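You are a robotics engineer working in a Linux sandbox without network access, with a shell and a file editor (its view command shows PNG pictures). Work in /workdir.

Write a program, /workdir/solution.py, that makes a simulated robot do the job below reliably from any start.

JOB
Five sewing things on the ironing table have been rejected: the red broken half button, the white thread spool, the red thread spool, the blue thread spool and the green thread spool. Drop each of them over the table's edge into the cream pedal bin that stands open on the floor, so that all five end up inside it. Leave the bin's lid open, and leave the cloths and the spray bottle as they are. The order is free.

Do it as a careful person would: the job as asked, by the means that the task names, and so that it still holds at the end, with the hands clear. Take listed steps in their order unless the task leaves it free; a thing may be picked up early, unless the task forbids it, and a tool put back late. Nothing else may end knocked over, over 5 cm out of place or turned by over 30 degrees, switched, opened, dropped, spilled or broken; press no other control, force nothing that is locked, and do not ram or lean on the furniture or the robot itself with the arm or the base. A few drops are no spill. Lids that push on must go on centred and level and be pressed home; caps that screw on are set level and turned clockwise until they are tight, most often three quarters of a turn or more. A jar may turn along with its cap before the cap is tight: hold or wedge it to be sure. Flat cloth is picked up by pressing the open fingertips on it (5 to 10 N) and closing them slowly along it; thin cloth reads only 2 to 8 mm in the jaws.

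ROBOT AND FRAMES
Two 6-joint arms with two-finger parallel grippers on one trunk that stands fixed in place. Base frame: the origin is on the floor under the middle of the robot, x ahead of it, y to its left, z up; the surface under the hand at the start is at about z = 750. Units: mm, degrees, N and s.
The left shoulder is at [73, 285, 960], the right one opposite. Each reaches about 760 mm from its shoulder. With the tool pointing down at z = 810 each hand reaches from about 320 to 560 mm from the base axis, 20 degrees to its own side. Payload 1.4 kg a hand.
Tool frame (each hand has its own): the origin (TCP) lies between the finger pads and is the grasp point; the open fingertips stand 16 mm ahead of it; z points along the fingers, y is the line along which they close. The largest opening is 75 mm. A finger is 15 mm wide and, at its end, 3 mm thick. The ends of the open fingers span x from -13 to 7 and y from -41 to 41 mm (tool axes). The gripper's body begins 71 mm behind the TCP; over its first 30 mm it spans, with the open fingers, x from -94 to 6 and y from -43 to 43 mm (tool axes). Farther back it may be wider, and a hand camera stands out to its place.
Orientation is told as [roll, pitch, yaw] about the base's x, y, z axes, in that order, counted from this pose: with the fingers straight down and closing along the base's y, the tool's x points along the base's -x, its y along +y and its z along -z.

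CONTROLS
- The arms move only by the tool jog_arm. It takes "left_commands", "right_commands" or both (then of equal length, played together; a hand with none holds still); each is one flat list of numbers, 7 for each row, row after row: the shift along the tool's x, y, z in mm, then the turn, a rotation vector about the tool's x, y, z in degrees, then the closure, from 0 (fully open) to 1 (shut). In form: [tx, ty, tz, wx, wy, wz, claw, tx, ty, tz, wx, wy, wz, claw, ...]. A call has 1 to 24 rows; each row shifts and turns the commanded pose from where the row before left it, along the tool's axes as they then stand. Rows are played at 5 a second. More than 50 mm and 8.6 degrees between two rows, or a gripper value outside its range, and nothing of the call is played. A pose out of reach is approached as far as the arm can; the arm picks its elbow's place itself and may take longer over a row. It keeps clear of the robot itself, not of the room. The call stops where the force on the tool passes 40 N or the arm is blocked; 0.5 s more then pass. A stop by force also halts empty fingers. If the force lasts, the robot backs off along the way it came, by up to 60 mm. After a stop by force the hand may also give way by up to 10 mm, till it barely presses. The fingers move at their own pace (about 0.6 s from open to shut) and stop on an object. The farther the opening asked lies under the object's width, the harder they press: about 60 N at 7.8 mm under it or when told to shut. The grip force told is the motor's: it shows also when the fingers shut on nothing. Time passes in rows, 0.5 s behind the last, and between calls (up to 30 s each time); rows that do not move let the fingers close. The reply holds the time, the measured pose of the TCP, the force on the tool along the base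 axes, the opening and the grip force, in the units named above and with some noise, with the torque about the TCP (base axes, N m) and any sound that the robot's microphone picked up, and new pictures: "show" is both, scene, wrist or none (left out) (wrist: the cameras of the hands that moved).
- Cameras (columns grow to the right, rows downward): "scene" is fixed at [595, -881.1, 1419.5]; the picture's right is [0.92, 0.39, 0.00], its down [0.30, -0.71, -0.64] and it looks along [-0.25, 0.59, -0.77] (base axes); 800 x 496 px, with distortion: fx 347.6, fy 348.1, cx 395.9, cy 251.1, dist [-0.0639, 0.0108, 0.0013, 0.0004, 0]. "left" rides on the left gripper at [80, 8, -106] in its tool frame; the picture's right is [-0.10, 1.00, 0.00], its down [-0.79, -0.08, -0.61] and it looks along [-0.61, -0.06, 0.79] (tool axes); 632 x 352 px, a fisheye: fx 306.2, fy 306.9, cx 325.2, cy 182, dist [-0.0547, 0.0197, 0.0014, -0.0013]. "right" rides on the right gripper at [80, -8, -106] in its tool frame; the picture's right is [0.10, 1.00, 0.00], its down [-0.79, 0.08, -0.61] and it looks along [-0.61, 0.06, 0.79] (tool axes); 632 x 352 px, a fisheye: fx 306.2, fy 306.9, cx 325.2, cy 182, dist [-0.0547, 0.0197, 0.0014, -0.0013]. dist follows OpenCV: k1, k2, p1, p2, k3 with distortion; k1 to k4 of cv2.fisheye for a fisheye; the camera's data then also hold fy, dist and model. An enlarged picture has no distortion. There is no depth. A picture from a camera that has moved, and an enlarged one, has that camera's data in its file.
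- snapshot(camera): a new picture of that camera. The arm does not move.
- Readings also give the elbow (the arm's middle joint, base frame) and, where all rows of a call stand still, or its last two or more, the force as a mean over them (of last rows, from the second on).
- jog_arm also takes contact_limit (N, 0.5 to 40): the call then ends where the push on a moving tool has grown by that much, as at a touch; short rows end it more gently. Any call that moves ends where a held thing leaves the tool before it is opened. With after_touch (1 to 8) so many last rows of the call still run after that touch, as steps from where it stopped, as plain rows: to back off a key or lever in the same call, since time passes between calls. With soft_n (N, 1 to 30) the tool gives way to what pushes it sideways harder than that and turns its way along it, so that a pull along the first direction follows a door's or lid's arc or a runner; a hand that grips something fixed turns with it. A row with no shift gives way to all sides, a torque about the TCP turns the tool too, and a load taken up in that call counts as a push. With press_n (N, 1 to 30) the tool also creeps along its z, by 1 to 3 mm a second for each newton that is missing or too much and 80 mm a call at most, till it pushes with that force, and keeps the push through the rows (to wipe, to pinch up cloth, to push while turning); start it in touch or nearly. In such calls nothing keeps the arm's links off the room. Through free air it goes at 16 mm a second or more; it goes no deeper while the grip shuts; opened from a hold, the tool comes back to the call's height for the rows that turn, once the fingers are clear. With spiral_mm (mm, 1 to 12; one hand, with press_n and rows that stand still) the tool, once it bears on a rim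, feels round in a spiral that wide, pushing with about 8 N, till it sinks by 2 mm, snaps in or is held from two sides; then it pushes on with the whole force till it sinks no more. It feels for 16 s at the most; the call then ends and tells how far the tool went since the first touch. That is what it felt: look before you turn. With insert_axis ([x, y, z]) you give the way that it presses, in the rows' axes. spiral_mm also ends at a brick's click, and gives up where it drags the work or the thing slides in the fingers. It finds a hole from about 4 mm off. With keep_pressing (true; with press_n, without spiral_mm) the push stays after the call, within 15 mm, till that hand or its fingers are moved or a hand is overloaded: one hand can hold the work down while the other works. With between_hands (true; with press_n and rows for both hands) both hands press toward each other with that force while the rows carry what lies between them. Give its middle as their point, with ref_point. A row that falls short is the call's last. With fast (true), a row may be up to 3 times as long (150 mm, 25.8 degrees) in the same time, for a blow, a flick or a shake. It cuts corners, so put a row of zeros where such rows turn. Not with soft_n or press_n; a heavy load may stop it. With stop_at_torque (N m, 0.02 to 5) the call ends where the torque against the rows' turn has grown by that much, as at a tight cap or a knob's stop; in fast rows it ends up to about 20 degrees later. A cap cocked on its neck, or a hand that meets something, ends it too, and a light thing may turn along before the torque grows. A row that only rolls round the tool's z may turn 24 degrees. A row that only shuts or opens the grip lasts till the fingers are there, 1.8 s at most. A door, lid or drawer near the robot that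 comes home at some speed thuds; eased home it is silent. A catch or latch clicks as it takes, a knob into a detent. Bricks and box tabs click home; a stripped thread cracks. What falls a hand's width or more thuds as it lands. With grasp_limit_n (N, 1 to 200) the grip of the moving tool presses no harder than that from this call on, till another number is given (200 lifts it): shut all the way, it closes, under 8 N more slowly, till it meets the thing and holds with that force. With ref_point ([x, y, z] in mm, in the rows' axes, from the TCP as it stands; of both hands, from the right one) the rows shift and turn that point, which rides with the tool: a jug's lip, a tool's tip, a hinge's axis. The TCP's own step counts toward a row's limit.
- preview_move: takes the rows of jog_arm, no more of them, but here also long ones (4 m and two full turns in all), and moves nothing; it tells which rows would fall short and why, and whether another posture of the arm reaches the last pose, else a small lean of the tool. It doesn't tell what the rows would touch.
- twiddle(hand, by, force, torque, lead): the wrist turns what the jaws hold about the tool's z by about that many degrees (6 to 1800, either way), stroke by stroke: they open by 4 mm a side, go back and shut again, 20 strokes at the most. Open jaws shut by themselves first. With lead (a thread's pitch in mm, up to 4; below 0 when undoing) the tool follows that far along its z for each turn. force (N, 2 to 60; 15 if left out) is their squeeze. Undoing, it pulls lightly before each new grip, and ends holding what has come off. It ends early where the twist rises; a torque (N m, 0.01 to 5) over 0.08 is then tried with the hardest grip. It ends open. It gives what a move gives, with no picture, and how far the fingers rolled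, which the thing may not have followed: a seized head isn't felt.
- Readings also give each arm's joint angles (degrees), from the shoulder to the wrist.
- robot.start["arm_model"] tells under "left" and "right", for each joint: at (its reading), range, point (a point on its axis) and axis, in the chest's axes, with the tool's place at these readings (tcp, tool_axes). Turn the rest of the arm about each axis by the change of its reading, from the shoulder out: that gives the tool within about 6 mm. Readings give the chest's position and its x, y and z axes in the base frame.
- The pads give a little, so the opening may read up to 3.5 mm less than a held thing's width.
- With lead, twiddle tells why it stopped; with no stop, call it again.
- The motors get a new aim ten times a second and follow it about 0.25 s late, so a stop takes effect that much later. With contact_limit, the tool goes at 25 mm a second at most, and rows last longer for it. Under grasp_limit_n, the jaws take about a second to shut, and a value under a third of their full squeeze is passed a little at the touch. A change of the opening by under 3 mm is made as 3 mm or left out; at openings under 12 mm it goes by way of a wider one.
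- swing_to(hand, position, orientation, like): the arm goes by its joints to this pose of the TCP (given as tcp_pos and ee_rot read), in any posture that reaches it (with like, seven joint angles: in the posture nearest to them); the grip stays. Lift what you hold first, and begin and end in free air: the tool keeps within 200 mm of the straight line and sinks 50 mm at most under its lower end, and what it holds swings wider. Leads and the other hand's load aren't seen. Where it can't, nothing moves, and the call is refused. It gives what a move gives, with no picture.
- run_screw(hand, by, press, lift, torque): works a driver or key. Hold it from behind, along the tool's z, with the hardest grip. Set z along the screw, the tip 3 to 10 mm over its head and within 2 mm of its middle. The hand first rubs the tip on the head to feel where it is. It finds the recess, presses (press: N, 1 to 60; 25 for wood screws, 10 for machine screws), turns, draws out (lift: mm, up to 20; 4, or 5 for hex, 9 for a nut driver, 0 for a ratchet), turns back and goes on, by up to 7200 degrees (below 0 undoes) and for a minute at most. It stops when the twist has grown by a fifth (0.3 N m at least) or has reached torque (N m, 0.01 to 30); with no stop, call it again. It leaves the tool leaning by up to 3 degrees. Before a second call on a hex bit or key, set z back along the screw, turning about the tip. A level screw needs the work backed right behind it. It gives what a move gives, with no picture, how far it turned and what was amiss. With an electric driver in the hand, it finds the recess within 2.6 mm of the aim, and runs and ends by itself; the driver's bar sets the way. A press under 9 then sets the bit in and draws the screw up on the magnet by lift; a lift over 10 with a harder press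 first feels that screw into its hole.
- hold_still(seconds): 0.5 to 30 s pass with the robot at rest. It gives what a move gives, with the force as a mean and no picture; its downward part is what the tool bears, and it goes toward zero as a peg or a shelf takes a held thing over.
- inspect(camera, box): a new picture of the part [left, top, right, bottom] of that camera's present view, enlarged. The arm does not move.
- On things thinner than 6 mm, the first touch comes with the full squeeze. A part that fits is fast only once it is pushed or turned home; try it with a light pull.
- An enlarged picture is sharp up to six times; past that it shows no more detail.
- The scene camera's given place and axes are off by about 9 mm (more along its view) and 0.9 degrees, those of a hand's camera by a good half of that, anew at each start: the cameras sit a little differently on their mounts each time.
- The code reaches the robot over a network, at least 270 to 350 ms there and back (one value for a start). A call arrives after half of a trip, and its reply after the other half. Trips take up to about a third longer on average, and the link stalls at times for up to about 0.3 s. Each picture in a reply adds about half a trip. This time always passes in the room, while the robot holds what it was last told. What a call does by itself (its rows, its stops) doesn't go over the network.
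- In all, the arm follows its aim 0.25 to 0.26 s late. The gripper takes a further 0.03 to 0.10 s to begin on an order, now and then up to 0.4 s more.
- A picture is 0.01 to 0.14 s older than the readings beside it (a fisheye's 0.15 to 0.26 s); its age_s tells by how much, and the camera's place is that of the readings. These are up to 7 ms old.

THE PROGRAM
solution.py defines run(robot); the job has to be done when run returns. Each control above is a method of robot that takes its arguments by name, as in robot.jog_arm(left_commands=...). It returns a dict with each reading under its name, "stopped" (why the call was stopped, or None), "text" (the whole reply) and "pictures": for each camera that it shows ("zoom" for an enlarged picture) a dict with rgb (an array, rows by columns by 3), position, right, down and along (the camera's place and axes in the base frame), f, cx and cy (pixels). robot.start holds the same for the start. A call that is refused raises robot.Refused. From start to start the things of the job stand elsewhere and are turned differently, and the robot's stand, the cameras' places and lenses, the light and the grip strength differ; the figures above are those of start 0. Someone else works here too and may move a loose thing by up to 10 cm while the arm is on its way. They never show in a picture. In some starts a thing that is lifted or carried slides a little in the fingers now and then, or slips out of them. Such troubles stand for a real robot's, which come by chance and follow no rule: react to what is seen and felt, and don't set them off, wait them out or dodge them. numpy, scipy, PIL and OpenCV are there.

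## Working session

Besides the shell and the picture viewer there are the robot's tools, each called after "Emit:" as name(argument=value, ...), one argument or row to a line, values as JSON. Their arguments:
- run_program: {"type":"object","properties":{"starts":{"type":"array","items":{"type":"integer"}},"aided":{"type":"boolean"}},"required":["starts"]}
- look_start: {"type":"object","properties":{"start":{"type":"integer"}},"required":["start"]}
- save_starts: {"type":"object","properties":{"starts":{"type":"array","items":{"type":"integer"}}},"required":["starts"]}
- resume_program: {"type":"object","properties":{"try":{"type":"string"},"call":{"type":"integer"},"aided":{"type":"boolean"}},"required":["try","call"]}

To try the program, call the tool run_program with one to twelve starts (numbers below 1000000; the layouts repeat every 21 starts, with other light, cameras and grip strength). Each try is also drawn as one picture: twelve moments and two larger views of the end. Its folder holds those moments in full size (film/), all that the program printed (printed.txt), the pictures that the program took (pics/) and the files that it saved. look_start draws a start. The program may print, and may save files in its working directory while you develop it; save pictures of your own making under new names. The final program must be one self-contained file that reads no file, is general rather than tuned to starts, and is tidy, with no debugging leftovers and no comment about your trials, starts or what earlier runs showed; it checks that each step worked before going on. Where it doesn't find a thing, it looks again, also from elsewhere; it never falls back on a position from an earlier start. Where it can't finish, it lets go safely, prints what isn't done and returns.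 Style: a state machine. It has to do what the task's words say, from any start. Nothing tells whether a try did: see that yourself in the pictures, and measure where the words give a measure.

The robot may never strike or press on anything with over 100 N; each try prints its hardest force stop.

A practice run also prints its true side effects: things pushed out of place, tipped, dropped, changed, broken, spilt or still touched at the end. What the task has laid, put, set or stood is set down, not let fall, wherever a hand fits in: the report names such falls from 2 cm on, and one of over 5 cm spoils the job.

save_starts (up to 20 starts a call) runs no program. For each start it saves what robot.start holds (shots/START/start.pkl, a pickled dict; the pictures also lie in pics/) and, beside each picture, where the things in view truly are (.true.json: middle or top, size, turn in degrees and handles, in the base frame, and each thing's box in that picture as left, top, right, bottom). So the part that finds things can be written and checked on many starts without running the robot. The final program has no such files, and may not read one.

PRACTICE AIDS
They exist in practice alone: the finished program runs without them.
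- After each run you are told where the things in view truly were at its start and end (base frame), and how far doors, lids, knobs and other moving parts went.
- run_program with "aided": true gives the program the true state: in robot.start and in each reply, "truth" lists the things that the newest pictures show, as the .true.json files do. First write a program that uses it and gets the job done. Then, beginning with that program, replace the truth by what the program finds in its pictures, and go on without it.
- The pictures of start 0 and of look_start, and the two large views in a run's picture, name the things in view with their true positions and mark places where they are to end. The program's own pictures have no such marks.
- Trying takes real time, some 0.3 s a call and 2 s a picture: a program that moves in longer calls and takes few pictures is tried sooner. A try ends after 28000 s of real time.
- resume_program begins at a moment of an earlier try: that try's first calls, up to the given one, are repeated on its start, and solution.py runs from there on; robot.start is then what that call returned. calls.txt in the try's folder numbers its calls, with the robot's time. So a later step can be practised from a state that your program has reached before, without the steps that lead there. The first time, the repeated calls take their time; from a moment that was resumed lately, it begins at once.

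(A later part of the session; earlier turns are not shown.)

```bash
cd /workdir; cat src/50_moves.py src/60_job.py
```

```text
# ---------------------------------------------------------------- choosing poses

HOVERS = (130, 60)
FINGERTIP_PRESS = 6.0
DROP_Z = 440.0
SHAFT_HEIGHTS = (650.0, 540.0, DROP_Z)


@dataclass(frozen=True)
class Grip:
    """How a kind of thing is taken, and the widths that tell of a sound hold."""
    opening: float
    force: float
    narrowest: float
    widest: float
    floor: float


GRIPS = {STANDING_SPOOL: Grip(56, 30, 20, 31, TABLE_Z + 3), LYING_SPOOL: Grip(52, 30, 20, 31, TABLE_Z - 2),
         BUTTON: Grip(36, 20, 10, 24, TABLE_Z - 10)}


def lookout(swing, yaw):
    """A pose close to the shoulder, with the fingers higher than anything on the table."""
    return np.r_[(SHOULDER + 210 * heading(swing))[:2], 1015, 0, 0, yaw]


def spool_post(spool):
    if spool.shape is STANDING_SPOOL:
        return Post(spool.place, SPOOL_RADIUS, TABLE_Z, spool.shape.z, 25)
    return Post(spool.place, 18, TABLE_Z, TABLE_Z + 2 * SPOOL_RADIUS, 25, 8, spool.turn)


def angle_trials(place, rolls, pitches):
    """Rows of roll, pitch and yaw to begin a search with, for a pose near `place`."""
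    return grid(rolls, pitches, bearing(place - SHOULDER) + np.arange(-110, 111, 10))


def awkwardness(place, angles):
    roll, pitch, yaw = angles.T
    return (roll / 12) ** 2 + (pitch / 30) ** 2 + np.abs(yaw - bearing(place - SHOULDER)) / 200


def grasp_poses(thing, angles):
    """The poses that have the thing between the pads, one for each row of roll, pitch and yaw."""
    poses = np.c_[np.tile(thing.place, (len(angles), 1)), angles]
    if thing.shape is not BUTTON:
        return shifted(poses, (-13 if thing.shape is STANDING_SPOOL else 5) * UP)
    across = np.abs(np.sin(np.radians(angles[:, 2:] - thing.turn)))
    middle = (1 + 3 * across) * heading(thing.turn) - BUTTON_HEIGHT * UP
    lowest_part = np.clip(0.5 - angles[:, 1:2] / 4, -4, 4)
    axes = tool_axes(poses)
    return shifted(poses, middle - lowest_part * axes[..., 0] - TIP_AHEAD * axes[..., 2])


def lift_poses(grasp):
    return [shifted(grasp, 12 * UP), shifted(backed_off(grasp, 50), 12 * UP)]


def plan_grasp(thing, posts, avoid, near=None):
    """Roll, pitch and yaw for taking a thing, with the way in clear and the camera's view free.

    They keep off the yaws in `avoid`, and close to the angles `near` of an earlier plan.
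    """
    def stages(trials):
        poses = grasp_poses(thing, trials)
        return np.stack([backed_off(poses, back) for back in (0, 30, *HOVERS)] + lift_poses(poses), 1)

    def dislike(trials):
        roll, pitch, yaw = trials.T
        rating = awkwardness(thing.place, trials) + sum(3 * np.exp(-((yaw - bad) / 25) ** 2) for bad in avoid)
        rating += (np.minimum(pitch + 32, 0) / 7) ** 2
        if thing.shape is BUTTON:
            rating += (roll / 2) ** 2 + (pitch / 15) ** 2 + (wrap(yaw - thing.turn, 90) / 6) ** 2
            rating += WIDE_DISLIKE * np.cos(np.radians(yaw - thing.turn)) ** 2
        elif thing.shape is LYING_SPOOL:
            rating += (roll / 5) ** 2 + (wrap(yaw - thing.turn, 180) / 10) ** 2
        if near is not None:
            rating += (((trials - near) / 15) ** 2).sum(-1)
        poses = stages(trials)[:, 2:4]
        eyes = poses[..., :3] + tool_axes(poses) @ CAMERA_IN_TOOL
        sight = np.linspace(thing.place - 10 * UP, eyes, 12)[:9]
        return rating + sum(np.maximum(1 - post.distance(sight).min((0, 2)) / 15, 0) for post in posts)

    thing, grip = thing.levelled(), GRIPS[thing.shape]
    starts = angle_trials(thing.place, [0], np.arange(-45, 31, 7.5)) if near is None else near[None]
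    poses, faults = Space(posts, grip.opening, grip.floor).choose(stages, dislike, starts, [5, 5, 8])
    if faults.max() > 5:
        raise Setback("no room for the hand")
    return poses[0, 3:]


def plan_viewpoint(place, posts):
    """A pose from which a place on the table is seen from close by; None if there is none."""
    def stages(trials):
        return backed_off(np.c_[np.tile(place, (len(trials), 1)), trials], 160)[:, None]

    poses, faults = Space(posts, floor=TABLE_Z + 80).choose(
        stages, lambda trials: awkwardness(place, trials), angle_trials(place, [0], [-30, -15, 0]), [5, 5, 8])
    return poses[0] if faults[0] == 0 else None


def plan_bin_view(rim, yaw, posts):
    """A pose above the bin, with about this yaw, from which the rim is seen beside the fingers."""
    def stages(trials):
        return np.c_[rim[:2] + trials[:, :2], np.full(len(trials), TABLE_Z + 85), trials[:, 2:]][:, None]

    def dislike(trials):
        poses = stages(trials)[:, 0]
        toward = np.einsum("nij,ni->nj", tool_axes(poses), unit(rim - poses[:, :3]))
        return ((((toward[:, :2] - [-0.26, 0]) / 0.08) ** 2).sum(-1) + ((trials[:, :2] / 60) ** 2).sum(-1)
                + ((trials[:, 4] - yaw) / 15) ** 2)

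    starts = grid([-120, -60, 0], [0], [0], [0, 15], yaw + np.arange(-40, 41, 20))
    poses, faults = Space(posts).choose(stages, dislike, starts, [25, 25, 4, 4, 8])
    if faults[0] > 0:
        raise Setback("the bin is out of reach")
    return poses[0]


def plan_shaft(rim, space, near=None):
    """Poses straight above each other that lead down to the bin's mouth, one for each of SHAFT_HEIGHTS."""
    heights = np.r_[SHAFT_HEIGHTS, 730, 595, 490]

    def stages(trials):
        poses = np.c_[rim[:2] + trials[:, :2], np.zeros(len(trials)), trials[:, 2:]]
        return poses[:, None] + heights[:, None] * np.eye(6)[2]

    def dislike(trials):
        rating = (np.hypot(*trials[:, :2].T) / 40) ** 4 + 0.3 * awkwardness(rim, trials[:, 2:])
        return rating if near is None else rating + (((trials[:, 2:] - near) / 20) ** 2).sum(-1)

    angles = angle_trials(rim, [-15, 0, 15], [-40, -25, -10, 5]) if near is None else near[None]
    poses, faults = space.choose(stages, dislike, np.pad(angles, ((0, 0), (2, 0))), [15, 15, 5, 5, 8])
    return poses[:len(SHAFT_HEIGHTS)], faults[:len(SHAFT_HEIGHTS)]


# ---------------------------------------------------------------- the job

SPOOL_NAMES = {colour: f"{colour} thread spool" for colour in ("white", "red", "blue", "green")}
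BUTTON_NAME = "red half button"
LOOKOUTS = [lookout(*angles) for angles in ((-45, -55), (-20, 15), (15, 15), (45, 50))]
MORE_LOOKOUTS = [lookout(*angles) for angles in ((30, 0), (10, 60), (-10, -35), (-35, -10), (-65, -40))]
TABLE_SPOTS = [np.r_[(SHOULDER + radius * heading(swing))[:2], TABLE_Z] for radius, swing in (
    (260, -15), (280, 15), (330, 50), (470, 60), (480, 35), (460, 10), (580, 20), (580, 50))]


@dataclass
class Bin:
    """What is known of the bin: as seen from the pose `view_pose`, which is above it."""
    rim: np.ndarray
    view_pose: np.ndarray = None
    hinge: float = 0.0
    table: Post = None


@dataclass
class Try:
    """Where a thing was seen from above, and the yaw with which the hand then went for it."""
    place: np.ndarray
    yaw: float = None


class Job:
    """The state machine. Each state is a method that gives the next one, or None at the end."""

    MOST_SETBACKS, MOST_TRIES = 20, 5

    def __init__(self, robot):
        self.robot, self.hand = robot, Hand(robot, "right")
        self.to_do = [*SPOOL_NAMES.values(), BUTTON_NAME]
        self.bin = self.bottle_seen = None
        self.bottle, self.neighbours = None, []      # obstacles, as they lie relative to the target
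        self.target = self.name = self.grasp = None  # the thing in work, and the pose that takes it
        self.holding = False
        self.tries = []                              # the tries at things that are still on the table
        self.way_out = []                            # the poses that lead back to free air
        self.setbacks = 0

    def run(self):
        state = self.make_room
        while state:
            try:
                state = state()
            except (Setback, self.robot.Refused) as setback:
                print(f"{state.__name__}: {setback}")
                self.setbacks += 1
                state = self.recover if self.setbacks < self.MOST_SETBACKS + 3 else None
        print("Not in the bin: " + ", ".join(self.to_do) if self.to_do else "All five things are in the bin.")

    # States

    def make_room(self):
        """Take the left hand aside, and the right one up over all that stands on the table."""
        left = Hand(self.robot, "left")
        _, y, z = left.pose[:3]
        left.follow([[285, max(y, 150), z, 0, 0, 0], [290, max(y, 300), 990, 0, 0, 20], LEFT_PARK])
        self.hand.follow([shifted(self.hand.pose, max(1005 - self.hand.pose[2], 0) * UP)])
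        return self.survey

    def survey(self):
        """Look round from above: learn where the camera sits, and find the bin and the bottle."""
        views = [self.look_from(pose) for pose in LOOKOUTS[::-1]]
        correction = find_mount(views)
        self.hand.mount = self.hand.mount + correction
        views = [View(view.picture, view.pose, view.opening, self.hand.mount) for view in views]
        rims, bottles = [find_rim(view) for view in views], [find_bottle(view) for view in views]
        for pose in [*MORE_LOOKOUTS[::-1], None]:
            (rim, darkness), (bottle, share) = (max(found, key=lambda pair: pair[1]) for found in (rims, bottles))
            if darkness > 0.6 and share > 0.4:
                break
            if pose is None:
                raise Setback("the bin or the spray bottle is not to be seen")
            view = self.look_from(pose)
            rims.append(find_rim(view))
            bottles.append(find_bottle(view))
        self.bin, self.bottle_seen = Bin(rim.place), bottle
        self.look_at_bottle()
        return self.inspect_bin

    def inspect_bin(self):
        """From above the bin, find its rim, the side its lid stands on, and the table's edge beside it."""
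        rim, votes, looks = self.bin.rim, 0, []
        self.bin.view_pose = None
        for turn in (-145, -90):
            pose = plan_bin_view(rim, bearing(self.bottle - rim) + turn, self.obstacles())
            view = self.look_from(pose)
            rim = self.sight_rim(view)
            votes = votes + hinge_votes(view, rim)
            looks.append(find_table_edge(view, rim, self.bottle))
        edge, inward, score = max(looks, key=lambda look: look[2])
        if score < 0.22:
            raise Setback("the table's edge is not to be seen")
        self.bin = Bin(rim, pose, HINGES[votes.argmax()], table_post(edge, inward))
        return self.lower if self.holding else self.search

    def search(self):
        """Find the next thing: a spool if there is one, else the button."""
        self.hand.opening = FULL_OPENING
        finders = [self.spools_in] if set(self.to_do) - {BUTTON_NAME} else []
        finders += [self.buttons_in] if BUTTON_NAME in self.to_do else []
        for finder in finders:
            for view in self.views_of_table():
                spools = find_spools(view)
                things = [thing for thing in finder(view, spools) if len(self.tries_at(thing)) < self.MOST_TRIES]
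                if things:
                    thing = max(things, key=lambda thing: level_distance(thing.place, self.bottle)
                                - 150 * len(self.tries_at(thing)))
                    self.target = thing.levelled()
                    self.neighbours = [spool for spool in spools if spool is not thing]
                    return self.approach
        return self.finish

    def approach(self):
        """Come closer in stages, with a new look and a new plan at each.

        By the bottle, a large shift is only put down to the readings' error once a second look from
        above has shown that the thing was not moved.
        """
        avoid = [tried.yaw for tried in self.tries_at(self.target) if tried.yaw is not None]
        doubtful = self.is_by_bottle() and not self.tries_at(self.target, within=8)
        self.tries.append(Try(self.target.place))
        self.hand.opening, angles = GRIPS[self.target.shape].opening, None
        for back, most_shift in zip(HOVERS, (30 if doubtful else 60, 20)):
            angles = plan_grasp(self.target, self.obstacles(), avoid, angles)
            hover = backed_off(grasp_poses(self.target, angles[None])[0], back)
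            self.go_to(hover, self.obstacles() + self.target_posts())
            self.tries[-1].yaw = angles[2]
            self.resight(self.hand.look(), most_shift)
        self.grasp = grasp_poses(self.target, angles[None])[0]
        self.way_out = [backed_off(self.grasp, HOVERS[-1])]
        return self.straddle_button if self.target.shape is BUTTON else self.straddle_spool

    def straddle_spool(self):
        """Bring the open fingers round the spool, until the camera shows it right between them."""
        for _ in range(4):
            self.hand.settle(self.grasp)
            self.measure()
            miss = (self.grasp - self.hand.pose)[:3] @ tool_axes(self.grasp)
            if np.abs(miss).max() < 4:
                return self.grip
        raise Setback(f"the fingers could not be lined up with the {self.name}")

    def straddle_button(self):
        """Set the open fingertips lightly on the table, until the camera shows the button between them."""
        hand = self.hand
        hand.come_down_by((self.grasp - hand.pose)[:3] + 12 * UP)
        free_lag = hand.pose[2] - hand.aim[2]
        self.measure()
        shift = (self.grasp - hand.pose)[:3] - FINGERTIP_PRESS * UP
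        for _ in range(5):
            hand.come_down_by(shift)
            self.measure()
            press, miss = hand.pose[2] - hand.aim[2] - free_lag, (self.grasp - hand.pose)[:3]
            lengthwise, crosswise = heading(self.grasp[5] + np.array([0, 90])) @ miss
            if press > FINGERTIP_PRESS / 2 and abs(lengthwise) < 1.8 and abs(crosswise) < 4:
                return self.grip
            shift = np.r_[0.8 * miss[:2], press - FINGERTIP_PRESS]
        raise Setback(f"the fingers could not be lined up with the {self.name}")

    def grip(self):
        """Shut the fingers, lift, and check the hold both times."""
        grip = GRIPS[self.target.shape]
        self.hand.set_opening(0, grasp_limit_n=grip.force)
        self.hand.wait(0.5)
        if not grip.narrowest < self.hand.width < grip.widest:
            raise Setback(f"the fingers missed the {self.name}")
        self.holding, self.hand.heard_thud = True, False
        self.way_out = lift_poses(self.grasp)
        self.withdraw()
        self.check_hold()
        return self.carry

    def carry(self):
        """Take the thing over the bin, and see that the bin still stands where it stood."""
        rim = self.sight_rim(self.look_from(self.bin.view_pose))
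        self.check_hold()
        moved = level_distance(rim, self.bin.rim) > 30
        self.bin.rim = rim
        return self.inspect_bin if moved else self.lower

    def lower(self):
        """Go down between the table and the lid in stages, with a new look at the rim at each."""
        rim, angles = self.bin.rim, None
        for stage in range(len(SHAFT_HEIGHTS)):
            if stage:
                sighting = fit(self.hand.look(), RIM, rim, 30)
                rim = sighting.place if sighting.score > 0.2 else rim
            posts = bottle_posts(self.bottle_seen) + [self.bin.table, lid_post(rim, self.bin.hinge)]
            space = Space(posts, GRIPS[self.target.shape].opening, BIN_HEIGHT + 30)
            poses, faults = plan_shaft(rim, space, angles)
            if faults[stage] > 0 and stage:
                break
            path = self.plan_route(poses[stage], space)
            self.way_out = [*path[-2::-1], *self.way_out]
            self.hand.follow(path[1:])
            angles = poses[stage, 3:]
        if level_distance(self.hand.pose, rim) > BIN_RADIUS - 45:
            raise Setback("the hand is not over the bin's mouth")
        self.check_hold()
        return self.release

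    def release(self):
        """Let the thing drop, and listen for it to land."""
        self.hand.heard_thud = False
        self.hand.set_opening(GRIPS[self.target.shape].opening)
        self.hand.wait(0.5 if self.hand.heard_thud else 2.0)
        self.holding = False
        if not self.hand.heard_thud:
            raise Setback(f"the {self.name} was not heard to land")
        self.tick_off()
        self.withdraw()
        return self.search

    def recover(self):
        """After a setback: get back into free air, and go on from what the hand holds."""
        if self.holding and self.hand.width < 2:
            self.holding = False
            self.hand.wait(1.0)
            if self.hand.heard_thud and level_distance(self.hand.pose, self.bin.rim) < BIN_RADIUS - 30:
                self.tick_off()
        if self.target and not self.holding:
            self.hand.set_opening(GRIPS[self.target.shape].opening)
        self.withdraw()
        if self.setbacks >= self.MOST_SETBACKS:
            return self.put_back if self.holding else self.finish
        if self.bin is None:
            return self.survey
        if self.bin.view_pose is None:
            return self.inspect_bin
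        return self.carry if self.holding else self.search

    def put_back(self):
        """Set the thing down where it was taken, as it can't be brought to the bin."""
        low, high = lift_poses(self.grasp)
        self.go_to(high, self.obstacles())
        self.hand.follow([low, self.grasp], Hand.SLOW_PACE)
        self.hand.set_opening(GRIPS[self.target.shape].opening)
        self.holding, self.way_out = False, [high]
        self.withdraw()
        return self.finish

    def finish(self):
        """Leave the hand high up, clear of everything."""
        self.go_to(LOOKOUTS[0], self.obstacles())

    # Moving

    def obstacles(self):
        bottle = [] if self.bottle is None else bottle_posts(self.bottle)
        return bottle + [spool_post(spool) for spool in self.neighbours]

    def is_by_bottle(self):
        return level_distance(self.target.place, self.bottle) < 220

    def target_posts(self):
        return [] if self.target.shape is BUTTON else [spool_post(self.target)]

    def plan_route(self, goal, space):
        self.hand.catch_up()
        path = space.route(self.hand.aim, goal)
        if path is None:
            raise Setback("no clear way")
        return path

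    def go_to(self, goal, posts):
        opening = self.hand.width if self.holding else self.hand.opening
        floor = TABLE_Z + (18 if self.holding else 30)
        self.hand.follow(self.plan_route(goal, Space(posts, opening, floor, self.holding))[1:])

    def withdraw(self):
        if self.way_out:
            low = self.hand.pose[2] < TABLE_Z - 20
            self.hand.follow(self.way_out, Hand.PACE if low else Hand.SLOW_PACE)
            self.way_out = []

    # Looking

    def look_from(self, pose):
        self.go_to(pose, self.obstacles())
        return self.hand.look()

    def look_at_bottle(self):
        """A view with the bottle between the fingers; its place is taken anew from it."""
        swing = bearing(self.bottle_seen - SHOULDER)
        view = self.look_from(lookout(swing, swing))
        place, share = find_bottle(view)
        if share > 0.5:
            self.bottle_seen = place
        self.bottle, self.neighbours = self.bottle_seen, []
        return view

    def views_of_table(self):
        """Views from one place after another: first from high up, then from close by."""
        yield self.look_at_bottle()
        for pose in LOOKOUTS[2:] + MORE_LOOKOUTS[:-1] + LOOKOUTS[:1]:
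            yield self.look_from(pose)
        for spot in TABLE_SPOTS:
            pose = plan_viewpoint(spot, self.obstacles())
            if pose is not None:
                yield self.look_from(pose)

    def spools_in(self, _, spools):
        return spools

    def buttons_in(self, view, _):
        for guess in button_guesses(view):
            sighting = fit(self.hand.zoom(view, guess), BUTTON, guess, 6)
            if sighting.score > 0.45:
                return [sighting]
        return []

    def sight_rim(self, view):
        rim, darkness = find_rim(view)
        if darkness < 0.4 or rim.score < 0.2:
            self.bin = self.bin if self.holding else None
            raise Setback("the bin's rim is not to be seen")
        return rim.place

    def resight(self, view, most_shift):
        """Find the target again. The readings' error differs from pose to pose, so all else shifts with it."""
        spools = find_spools(view)
        if self.target.shape is BUTTON:
            found, self.name = self.buttons_in(view, spools), BUTTON_NAME
        else:
            direct = fit(view, self.target.shape, self.target.place, 0.6 * most_shift)
            found = spools + [direct] * bool(shows_spool(view, direct))
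        seen = min(found, key=lambda thing: level_distance(thing.place, self.target.place), default=None)
        if seen is None or level_distance(seen.place, self.target.place) > most_shift:
            raise Setback("the thing is not where it was seen")
        shift = seen.place - self.target.place
        spools = [spool for spool in spools if level_distance(spool.place, seen.place) > 25]
        remembered = [replace(spool, place=spool.place + shift) for spool in self.neighbours]
        self.neighbours = spools + [old for old in remembered
                                    if all(level_distance(old.place, new.place) > 30 for new in spools)]
        if self.is_by_bottle():
            self.bottle = self.bottle + shift
        self.target = seen
        if seen.shape is not BUTTON:
            names = [SPOOL_NAMES[colour] for colour in thread_colours(view, seen)]
            self.name = next(name for name in names if name in self.to_do)

    def measure(self):
        """Take the target's place anew from close by, and the grasp with it."""
        view = self.hand.look()
        if self.target.shape is BUTTON:
            view = self.hand.zoom(view, self.target.place)
        sighting = fit(view, self.target.shape, self.target.place, 8)
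        if sighting.score < 0.3:
            raise Setback(f"the {self.name} is not between the fingers")
        self.target = sighting
        self.grasp = grasp_poses(sighting, self.grasp[None, 3:])[0]

    # Keeping count

    def check_hold(self):
        if self.hand.width < 2:
            raise Setback(f"the {self.name} has slipped out")

    def tries_at(self, thing, within=40):
        return [tried for tried in self.tries if level_distance(tried.place, thing.place) < within]

    def tick_off(self):
        print(f"The {self.name} is in the bin.")
        self.to_do.remove(self.name)
        self.tries = [tried for tried in self.tries if level_distance(tried.place, self.tries[-1].place) > 40]


def run(robot):
    Job(robot).run()
```

```bash
cd /workdir/dev; cat build.py hooks.py ex_button.py lg.py ed.py; cat u2.py
```

```text
import glob,sys
s=''.join(open(f).read() for f in sorted(glob.glob('/workdir/src/*.py')))
if 'final' not in sys.argv:
    extra=''.join(open(f).read() for f in sys.argv[1:])
    s+=open('/workdir/dev/hooks.py').read().replace('#EXTRA',extra)
compile(s,'s','exec'); open('/workdir/solution.py','w').write(s); print(len(s.splitlines()),'lines')


import pickle, time, traceback
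np.set_printoptions(precision=1, suppress=True, linewidth=190)
LOG=[]
def note(*a): LOG.append(' '.join(str(x) for x in a))
class Rec:
    def __init__(s, robot):
        s.r=robot; s.start=robot.start; s.Refused=robot.Refused; s.log=[('start',{},robot.start)]; s.tag=''; s.t=0
    def __getattr__(s, name):
        f=getattr(s.r,name)
        def g(**k):
            r=f(**k); s.log.append((s.tag,dict(k,call=name),r))
            if 'right_tcp_pos' in r:
                s.t=r['time']
                extra={a:b for a,b in r.items() if not a.startswith(('left','right_','chest','right joints')) and a not in('text','time','truth','pictures','stopped')}
                note(f'   #{len(s.log)-1} t={r["time"]}',np.r_[r['right_tcp_pos'],r['right_ee_rot']],'F',r['right_force'],'w',r['right_grip_width'],r['stopped'] or '',extra or '')
            else: note(f'   #{len(s.log)-1}',name)
            return r
        return g
def _wrap(name):
    f=getattr(Job,name)
    def g(self):
        self.robot.tag=name; note('STATE',name); return f(self)
    g.__name__=name; setattr(Job,name,g)
for _n in 'make_room survey inspect_bin search approach straddle_spool straddle_button grip carry lower release recover put_back finish'.split(): _wrap(_n)
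def _spy(name,fmt):
    f=globals()[name]
    def g(*a,**k):
        r=f(*a,**k); note('  >',name,fmt(r,*a)); return r
    globals()[name]=g
_S=lambda s:f'{s.place} t{s.turn:.0f} s{s.score:.2f}'
_spy('find_spools',lambda r,*a:[_S(s) for s in r]); _spy('find_rim',lambda r,*a:(_S(r[0]),round(float(r[1]),2))); _spy('find_bottle',lambda r,*a:f'{r[0]} {r[1]:.2f}')
_spy('find_mount',lambda r,*a:r); _spy('find_table_edge',lambda r,*a:f'{r[0]} {r[1]:.0f} {r[2]:.2f}'); _spy('plan_grasp',lambda r,*a:r); _spy('plan_shaft',lambda r,*a:f'{r[0][0]} {r[1]}')
_spy('hinge_votes',lambda r,*a:f'{HINGES[r.argmax()]} {r.max():.2f}'); _spy('button_guesses',lambda r,*a:str(r).replace('\n',''))
_fit=fit
def fit(view,shape,guess,reach):
    r=_fit(view,shape,guess,reach)
    if reach>3: note('  > fit',shape.outline.__name__,guess,'->',_S(r))
    return r
_print=print
def print(*a): note('PRINT',*a); ('is in the bin.' in a[0]) or _print(*a)
#EXTRA
def run(robot):
    robot=Rec(robot); job=Job(robot)
    try: job.run()
    except Exception: _print(traceback.format_exc()[-900:])
    finally:
        _print('t',robot.t,'calls',len(robot.log))
        open('log.txt','w').write('\n'.join(LOG)); pickle.dump(robot.log,open('log.pkl','wb'))
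def _experiment(self):
    global WIDE_DISLIKE
    self.make_room(); self.survey(); res=[]
    def attempt(last):
        state=self.search
        try:
            while state.__name__ not in(last,'finish'): state=state()
            return state.__name__
        except Setback as e:
            note('SETBACK',e); self.bin.view_pose=0; self.recover(); return str(e)[:28]
    self.to_do=[BUTTON_NAME]
    for k in range(6):
        WIDE_DISLIKE=3 if k%2==0 else -3; self.tries=[]; n=len(self.robot.log)
        r=attempt('carry'); res.append(f'{"NW"[k%2]} {r} w{self.hand.width} {len(self.robot.log)-n}')
        if self.holding:
            self.grasp[5]+=25; self.put_back()
    _print(res)
    self.to_do=list(SPOOL_NAMES.values())
    for k in range(2):
        self.tries=[]; r=attempt('carry')
        if self.holding:
            self.robot.tag='tip'; g=shifted(self.grasp,6*UP); g[3]+=35 if k else 0; g[4]+=0 if k else 38*(1 if g[4]<-5 else -1)
            self.hand.follow([shifted(g,50*UP),g]); self.hand.set_opening(70); self.hand.wait(1); self.holding=False; self.hand.follow([shifted(g,70*UP)])
            self.robot.tag='lying'; self.hand.look()
    self.robot.tag='lying'; self.hand.opening=75
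    for k,v in enumerate(self.views_of_table()):
        if k>=12: break
Job.run=_experiment
import pickle,sys,cv2,numpy as np,glob,os,time,json
sys.path.insert(0,'/workdir/dev')
from mont import mont
np.set_printoptions(precision=1,suppress=True,linewidth=200)
SRC=''.join(open(f).read() for f in sorted(glob.glob('/workdir/src/*.py')))
exec(SRC)
def load(run): return pickle.load(open(f'/workdir/runs/{run}/log.pkl','rb'))
def pics(run,tags=None,mount=(0,0,0)):
    out=[]; pose=None
    for i,(tag,k,r) in enumerate(load(run)):
        if 'right_tcp_pos' in r: pose=np.r_[r['right_tcp_pos'],r['right_ee_rot']]; w=r['right_grip_width']; q=r['right_joint angles']
        for c,p in (r.get('pictures') or {}).items():
            if c in('right','zoom') and (tags is None or tag in tags or f'{tag}:{c}' in tags):
                v=View(p,pose,w,np.array(mount,float)); v.name=f'{run[4:].replace("start","s")} {i} {tag}'; v.truth=r.get('truth'); v.q=q; v.tag=tag; v.cam=c; out.append(v)
    return out
def bgr(v): return cv2.cvtColor(v.picture['rgb'],cv2.COLOR_RGB2BGR)
def draw(v,pts,im=None,col=(0,255,255),w=None,r=1):
    im=bgr(v) if im is None else im
    px=v.project(pts).ravel(); w=np.ones(len(px)) if w is None else np.broadcast_to(w,pts.shape[:-1]).ravel()
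    for p,k in zip(px,w):
        if k>0 and abs(p)<5000: cv2.circle(im,(int(round(p.real)),int(round(p.imag))),r,col,-1)
    return im
def show(P,out,cols,scale,ims=None): mont(ims or [bgr(v) for v in P],'/workdir/view/'+out,cols,scale,[v.name for v in P])
RUNS=[os.path.basename(os.path.dirname(f)) for f in sorted(glob.glob('/workdir/runs/00[5-7]*/log.pkl')) if os.path.getsize(f)>1e7]
def sub(f,*pairs):
    p='/workdir/src/'+f; s=open(p).read()
    for a,b in zip(pairs[::2],pairs[1::2]):
        assert s.count(a)==1,(f,s.count(a),a); s=s.replace(a,b)
    open(p,'w').write(s)
def between(f,a,b,new):
    p='/workdir/src/'+f; s=open(p).read(); assert s.count(a)==1,(a,s.count(a)); i=s.index(a); j=s.index(b,i+1) if b else len(s); open(p,'w').write(s[:i]+new+s[j:])
from lay import *
def gaps(sp,poses,posts):
    room,arm=solve_arm(poses)
    hand=poses[...,None,:3]+sp.balls[:,:3]@np.swapaxes(tool_axes(poses),-1,-2)
    C=np.concatenate([hand,arm],-2); r=np.r_[sp.balls[:,3],ARM_RADII]
    return min((p.distance(C)-r).min() for p in posts)
I=lambda a:str(np.round(a).astype(int).tolist()).replace(' ','')
def rt(sp,a,b,posts):
    p=sp.route(a,b)
    if p is None: return 'NOROUTE'
    return '%d/%d'%(len(p),gaps(sp,np.vstack([np.linspace(u,v,20) for u,v in zip(p,p[1:])]),posts))
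for s in range(int(sys.argv[1]),21,2):
    t0=time.time(); T=layout(s); B=T['bottle']; bp=bottle_posts(B); out=[]
    sw=bearing(B-SHOULDER); lo=lookout(sw,sw)
    V=[plan_bin_view(T['bin'],bearing(B-T['bin'])+t,bp) for t in(-145,-90)]
    inward=T['nozzle']+90; tp=table_post(B-50*heading(inward),inward); lp=lid_post(T['bin'],T['lid'])
    sp=Space(bp+[tp,lp],56,375); P,F=plan_shaft(T['bin'],sp)
    out.append('view %s %s %s shaft %s f%s lid %d tab %d room %d in %s'%(rt(Space(bp),lo,V[0],bp),I(np.r_[V[0][:2]-T['bin'][:2],V[0][3:]]),I(np.r_[V[1][:2]-T['bin'][:2],V[1][3:]]),I(np.r_[P[0,:2]-T['bin'][:2],P[0,3:]]),I(F.max()),gaps(sp,P,[lp]),gaps(sp,P,[tp]),solve_arm(P)[0].min(),rt(sp,V[1],P[0],bp+[tp,lp])))
    S=sorted([Sighting(STANDING_SPOOL,np.r_[p[:2],792],0) for p in T['spools']],key=lambda q:-level_distance(q.place,B))+[Sighting(BUTTON,np.r_[T['button'][:2],753],T['apex'])]
    for j,q in enumerate(S):
        posts=bp+[spool_post(o) for o in S[j+1:-1]]
        try: a=plan_grasp(q,posts,[])
        except Setback: out.append('NOROOM'); continue
        g=grasp_poses(q,a[None])[0]; op=GRIPS[q.shape].opening
        out.append('%s g%d %s %s'%(I(a),gaps(Space([],op),np.array([backed_off(g,d) for d in(0,30,60,130)]),posts),rt(Space(posts,op,780),lo,backed_off(g,130),bp),rt(Space(posts,25,768,True),lift_poses(g)[1],V[1],bp)))
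    print(s,out[0],'\n     ',' | '.join(out[1:]),'%.0fs'%(time.time()-t0),flush=True)
```

```bash
cd /workdir; ls runs; ls runs/010_start10; cat runs/010_start10/log.txt | tail -60; cat dev/lay.py; ls shots | head -50
```

```text
003_start0
004_start10
005_start0
005_start19
005_start2
006_start1
006_start14
006_start40
006_start9
007_start11
007_start14
007_start18
007_start22
007_start3
007_start4
007_start5
007_start7
008_start0
008_start9
009_start0
009_start14
009_start19
009_start7
010_start10
010_start19
010_start2
010_start7
calls.txt
film
film.png
log.pkl
log.txt
pics
printed.txt
solution.py
   #201 t=318.9 [ 500.9 -221.7  912.    -0.3   -4.6   10.3] F [-9.6, -1.5, -2.7] w 75.0  
   #202 snapshot
  > find_spools ['[491.8 -41.6 800.9] t-2 s0.52']
  > button_guesses [[ 591. -315.  753.] [ 447. -231.  753.] [ 474. -465.  753.]]
   #203 inspect
  > fit button_outline [ 591. -315.  753.] -> [ 590.6 -313.9  746.4] t76 s0.16
   #204 inspect
  > fit button_outline [ 447. -231.  753.] -> [ 443.8 -229.5  753.9] t-15 s0.10
   #205 inspect
  > fit button_outline [ 474. -465.  753.] -> [ 484.4 -468.6  774.8] t239 s0.21
   #206 t=324.4 [ 550.3 -124.   901.5    0.   -20.1   19.5] F [-13.1, -5.3, -1.6] w 75.0  
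   #207 snapshot
  > find_spools ['[484.  -40.7 800.4] t1 s0.51']
  > button_guesses [[ 489.   -34.5  753. ] [ 595.5 -313.5  753. ] [ 544.5 -154.5  753. ]]
   #208 inspect
  > fit button_outline [489.  -34.5 753. ] -> [480.2 -52.1 788.4] t267 s0.37
   #209 inspect
  > fit button_outline [ 595.5 -313.5  753. ] -> [ 581.1 -309.9  764.8] t144 s0.21
   #210 inspect
  > fit button_outline [ 544.5 -154.5  753. ] -> [ 546.6 -154.3  760.9] t302 s0.20
   #211 t=330.9 [398.9 100.4 903.1   0.1 -20.8  49.7] F [-9.3, -10.3, -2.4] w 75.0  
   #212 snapshot
  > find_spools []
  > button_guesses [[696.  331.5 753. ] [646.5 -15.  753. ] [559.5 -88.5 753. ]]
   #213 inspect
  > fit button_outline [696.  331.5 753. ] -> [692.5 328.6 755.3] t83 s0.34
   #214 inspect
  > fit button_outline [646.5 -15.  753. ] -> [652.8 -23.3 747.3] t316 s0.37
   #215 inspect
  > fit button_outline [559.5 -88.5 753. ] -> [547.4 -84.5 776.3] t50 s0.35
STATE search
   #216 t=338.6 [ 257.6 -365.4 1012.5   -0.3   -0.1  -18.1] F [-4.7, 3.0, -4.2] w 75.0  
   #217 snapshot
  > find_bottle [ 390. -408.  908.] 0.60
  > find_spools ['[ 300.5 -248.6  803.8] t-1 s0.55', '[521.9 -43.2 805.7] t-3 s0.43', '[321.6 -58.3 802.6] t-1 s0.42', '[ 292.  -109.1  791.6] t0 s0.40']
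STATE approach
  > plan_grasp [  0.  -14.5  29.1]
   #218 t=343.5 [498.  -58.5 904.9  -0.3 -15.   28.4] F [-11.1, -6.1, -3.5] w 56.3  
   #219 snapshot
  > find_spools ['[479.2 -38.5 798.7] t0 s0.61']
  > fit standing_outline [521.9 -43.2 792. ] -> [479.6 -38.1 797.8] t-0 s0.59
  > plan_grasp [  0.  -11.6  29.6]
   #220 t=346.9 [470.8 -45.1 837.8  -0.1 -10.8  29.6] F [9.0, 5.4, -0.1] w 56.3  
   #221 snapshot
  > find_spools ['[476.5 -43.8 795.3] t-0 s0.59']
  > fit standing_outline [479.6 -38.1 797.8] -> [476.4 -43.9 795.5] t-0 s0.59
STATE straddle_spool
   #222 t=350.1 [477.4 -41.3 796.2   0.  -12.7  29.5] F [1.7, 0.8, 0.5] w 56.3  
   #223 t=351.8 [474.7 -43.8 777.1  -0.1 -11.6  29.7] F [-4.9, -2.6, 1.0] w 56.3  
   #224 t=353.2 [475.9 -43.7 780.6  -0.1 -11.7  29.7] F [-6.0, -2.6, 0.3] w 56.3  
   #225 snapshot
  > fit standing_outline [476.5 -43.8 795.3] -> [477.5 -50.6 793.3] t-1 s0.58
   #226 t=355.2 [479.7 -51.  779.9  -0.2 -11.5  29.5] F [1.4, 0.5, -0.4] w 56.3  
   #227 snapshot
  > fit standing_outline [477.5 -50.6 793.3] -> [477.8 -50.7 794.2] t-0 s0.57
STATE grip
   #228 t=358.0 [479.7 -51.2 779.8  -0.2 -11.5  29.5] F [0.9, 0.6, 0.8] w 25.3  
   #229 t=359.4 [479.7 -51.2 779.8  -0.2 -11.5  29.5] F [1.0, 0.9, 0.9] w 25.3  
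   #230 t=361.7 [466.5 -57.7 828.6  -0.3 -10.   29.6] F [-0.7, -1.4, -3.0] w 25.3  
   #231 t=363.3 [502.7 -36.1 845.7   0.   -9.5  29.7] F [-6.2, -3.3, -0.9] w 25.3  {'right hand out of reach, approached as far as the arm can': 'row 4 (row 4: joint 4 at its end (1 is at the shoulder); short by 3.0 mm and 7.0 degrees)'}from lg import *
def layout(s):
    T={}
    for c in('scene','left','right'):
        for t in json.load(open(f'/workdir/shots/{s}/pics/000_{c}.true.json'))['things']: T[(t['name'],tuple(t['centre']))]=t
    T=list(T.values())
    b=[t for t in T if t['name']=='water spray bottle'][0]; n=[t for t in T if t['name']=='pedal bin'][0]; bt=[t for t in T if 'button' in t['name']][0]
    B=np.array(b['centre'])+6*heading(b['yaw'])
    return dict(bottle=B,nozzle=b['yaw']+180,bin=np.r_[n['centre'][:2],345],lid=n['yaw']+90,spools=np.array([t['centre'] for t in T if 'spool' in t['name']],float),button=np.array(bt['centre'],float),apex=bt['yaw']+90)
def gaps(sp,poses,posts):
    room,ac,ar=solve_arm(poses)
    hand=poses[...,None,:3]+sp.balls[:,:3]@np.swapaxes(tool_axes(poses),-1,-2)
    C=np.concatenate([hand,ac],-2); r=np.r_[sp.balls[:,3],ar]
    return min((p.distance(C)-r).min() for p in posts)
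0
1
10
11
12
13
14
15
16
17
18
19
2
20
21
22
23
24
25
26
28
29
3
30
31
32
33
34
35
36
37
38
39
4
5
6
7
8
9
```

```bash
cd /workdir; grep -n "STATE grip" runs/010_start10/log.txt; awk '/#118 /,/#136 /' runs/010_start10/log.txt; echo; awk '/#9[0-9] /,/#112 /' runs/010_start10/log.txt | head -40
```

```text
61:STATE grip
106:STATE grip
151:STATE grip
201:STATE grip
246:STATE grip
440:STATE grip
   #118 snapshot
  > find_spools ['[471.8 -37.4 799.9] t-1 s0.60', '[ 275.1 -224.2  779.6] t0 s0.42']
  > button_guesses [[ 382.5  -34.5  753. ] [ 489.   -27.   753. ] [ 562.5 -288.   753. ]]
   #119 inspect
  > fit button_outline [382.5 -34.5 753. ] -> [383.5 -28.8 755.8] t251 s0.75
  > plan_grasp [  0.1  -9.7 -18.4]
   #120 t=208.9 [376.4 -28.7 835.2   0.8  -9.9 -18.6] F [3.4, 2.0, 1.9] w 35.9  
   #121 snapshot
  > find_spools ['[474.9 -43.8 792.5] t-1 s0.60']
  > button_guesses [[ 379.5  -39.   753. ] [ 510.   -36.   753. ] [ 543.  -277.5  753. ]]
   #122 inspect
  > fit button_outline [379.5 -39.  753. ] -> [381.1 -34.2 754.6] t251 s0.74
STATE straddle_button
   #123 t=214.6 [379.4 -37.5 776.8   0.7 -10.  -18.7] F [-1.7, -0.8, 2.1] w 35.9  
   #124 snapshot
   #125 inspect
  > fit button_outline [381.1 -34.2 754.6] -> [384.  -42.2 752.8] t251 s0.71
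   #126 t=219.3 [380.6 -47.  770.1   0.4  -9.6 -18.4] F [-4.9, -3.6, 7.3] w 35.9  
   #127 snapshot
   #128 inspect
  > fit button_outline [384.  -42.2 752.8] -> [384.7 -42.9 752.2] t251 s0.73
   #129 t=224.3 [382.5 -47.9 770.5   0.2  -9.5 -18.5] F [-5.4, -4.2, 5.8] w 35.9  
   #130 snapshot
   #131 inspect
  > fit button_outline [384.7 -42.9 752.2] -> [385.  -42.8 752.3] t251 s0.72
STATE grip
   #132 t=228.4 [390.  -41.  770.7   2.1 -10.5 -18.9] F [0.2, 0.5, 0.2] w 0.0 stopped in row 1 (right hand): the held thing left the tool; the commanded pose is now the measured one {'heard': 'thud', 'stopped in row 1 (right hand)': 'the held thing left the tool; the commanded pose is now the measured one'}
   #133 t=229.7 [390.1 -41.  770.7   2.1 -10.5 -18.9] F [0.2, 0.3, 0.4] w 0.0  
SETBACK the fingers missed the red half button
STATE recover
   #134 t=230.9 [384.2 -55.6 771.6  -1.3  -9.9 -18.3] F [0.6, -1.5, 3.6] w 35.6  
   #135 t=233.3 [368.8 -40.8 817.7  -1.1  -9.5 -18.2] F [-1.9, -2.8, -2.0] w 36.1  
STATE search
   #136 t=236.9 [ 258.1 -365.6 1011.8   -0.8    0.6  -18.4] F [0.2, 0.4, -1.6] w 75.0  

   #90 snapshot
  > find_spools ['[472.1 -41.2 795.1] t1 s0.55']
  > button_guesses [[ 372.   -33.   753. ] [ 471.   -34.5  753. ] [ 540.  -279.   753. ]]
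   #91 inspect
  > fit button_outline [372. -33. 753.] -> [375.1 -28.4 750.7] t226 s0.71
  > plan_grasp [-0.  -0.8 46. ]
   #92 t=161.1 [374.7 -30.5 818.6   0.3  -0.3  46.1] F [4.9, 4.5, 0.4] w 35.6  
   #93 snapshot
  > find_spools ['[472.3 -46.5 789.1] t0 s0.58', '[284.7 -54.  792.3] t1 s0.51']
  > button_guesses [[369.  -40.5 753. ] [663.  -36.  753. ] [435.  -64.5 753. ]]
   #94 inspect
  > fit button_outline [369.  -40.5 753. ] -> [371.9 -36.2 753.7] t225 s0.68
STATE straddle_button
   #95 t=166.3 [372.9 -33.2 788.1   0.1  -1.7  45.9] F [-1.0, -1.4, 1.5] w 35.6  
   #96 snapshot
   #97 inspect
  > fit button_outline [371.9 -36.2 753.7] -> [373.1 -40.  752. ] t226 s0.63
   #98 t=170.7 [370.9 -42.8 766.    0.2  -1.1  45.8] F [-6.2, -3.5, 5.7] w 35.6  
   #99 snapshot
   #100 inspect
  > fit button_outline [373.1 -40.  752. ] -> [374.1 -42.2 751.8] t226 s0.61
   #101 t=175.6 [374.5 -40.9 766.1   0.1  -1.4  45.8] F [-4.7, -2.3, 5.6] w 35.6  
   #102 snapshot
   #103 inspect
  > fit button_outline [374.1 -42.2 751.8] -> [374.2 -42.4 751.4] t226 s0.63
   #104 t=180.6 [372.8 -42.4 766.1   0.2  -1.3  45.8] F [-4.6, -3.1, 5.0] w 35.6  
   #105 snapshot
   #106 inspect
  > fit button_outline [374.2 -42.4 751.4] -> [374.2 -42.1 751.8] t226 s0.61
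STATE grip
   #107 t=183.8 [372.9 -41.3 766.    0.4  -1.5  45.9] F [-0.6, 1.8, 4.1] w 20.9  
   #108 t=185.3 [372.9 -41.3 766.    0.4  -1.5  45.9] F [-0.8, 1.1, 3.4] w 20.9  
   #109 t=187.7 [369.5 -45.3 817.9   0.4   0.2  45.9] F [-0.5, 0.0, -2.3] w 20.9  
STATE put_back
   #110 t=189.8 [374.9 -46.1 821.3   0.2  -0.3  70.2] F [4.4, 3.4, -1.1] w 20.9  
   #111 t=192.0 [377.6 -41.8 769.6  -0.5  -1.5  70.4] F [-1.4, -0.8, 2.4] w 20.9  
   #112 t=193.4 [377.3 -41.5 769.5  -0.5  -1.5  70.5] F [-0.5, -0.5, 1.9] w 35.9  
```

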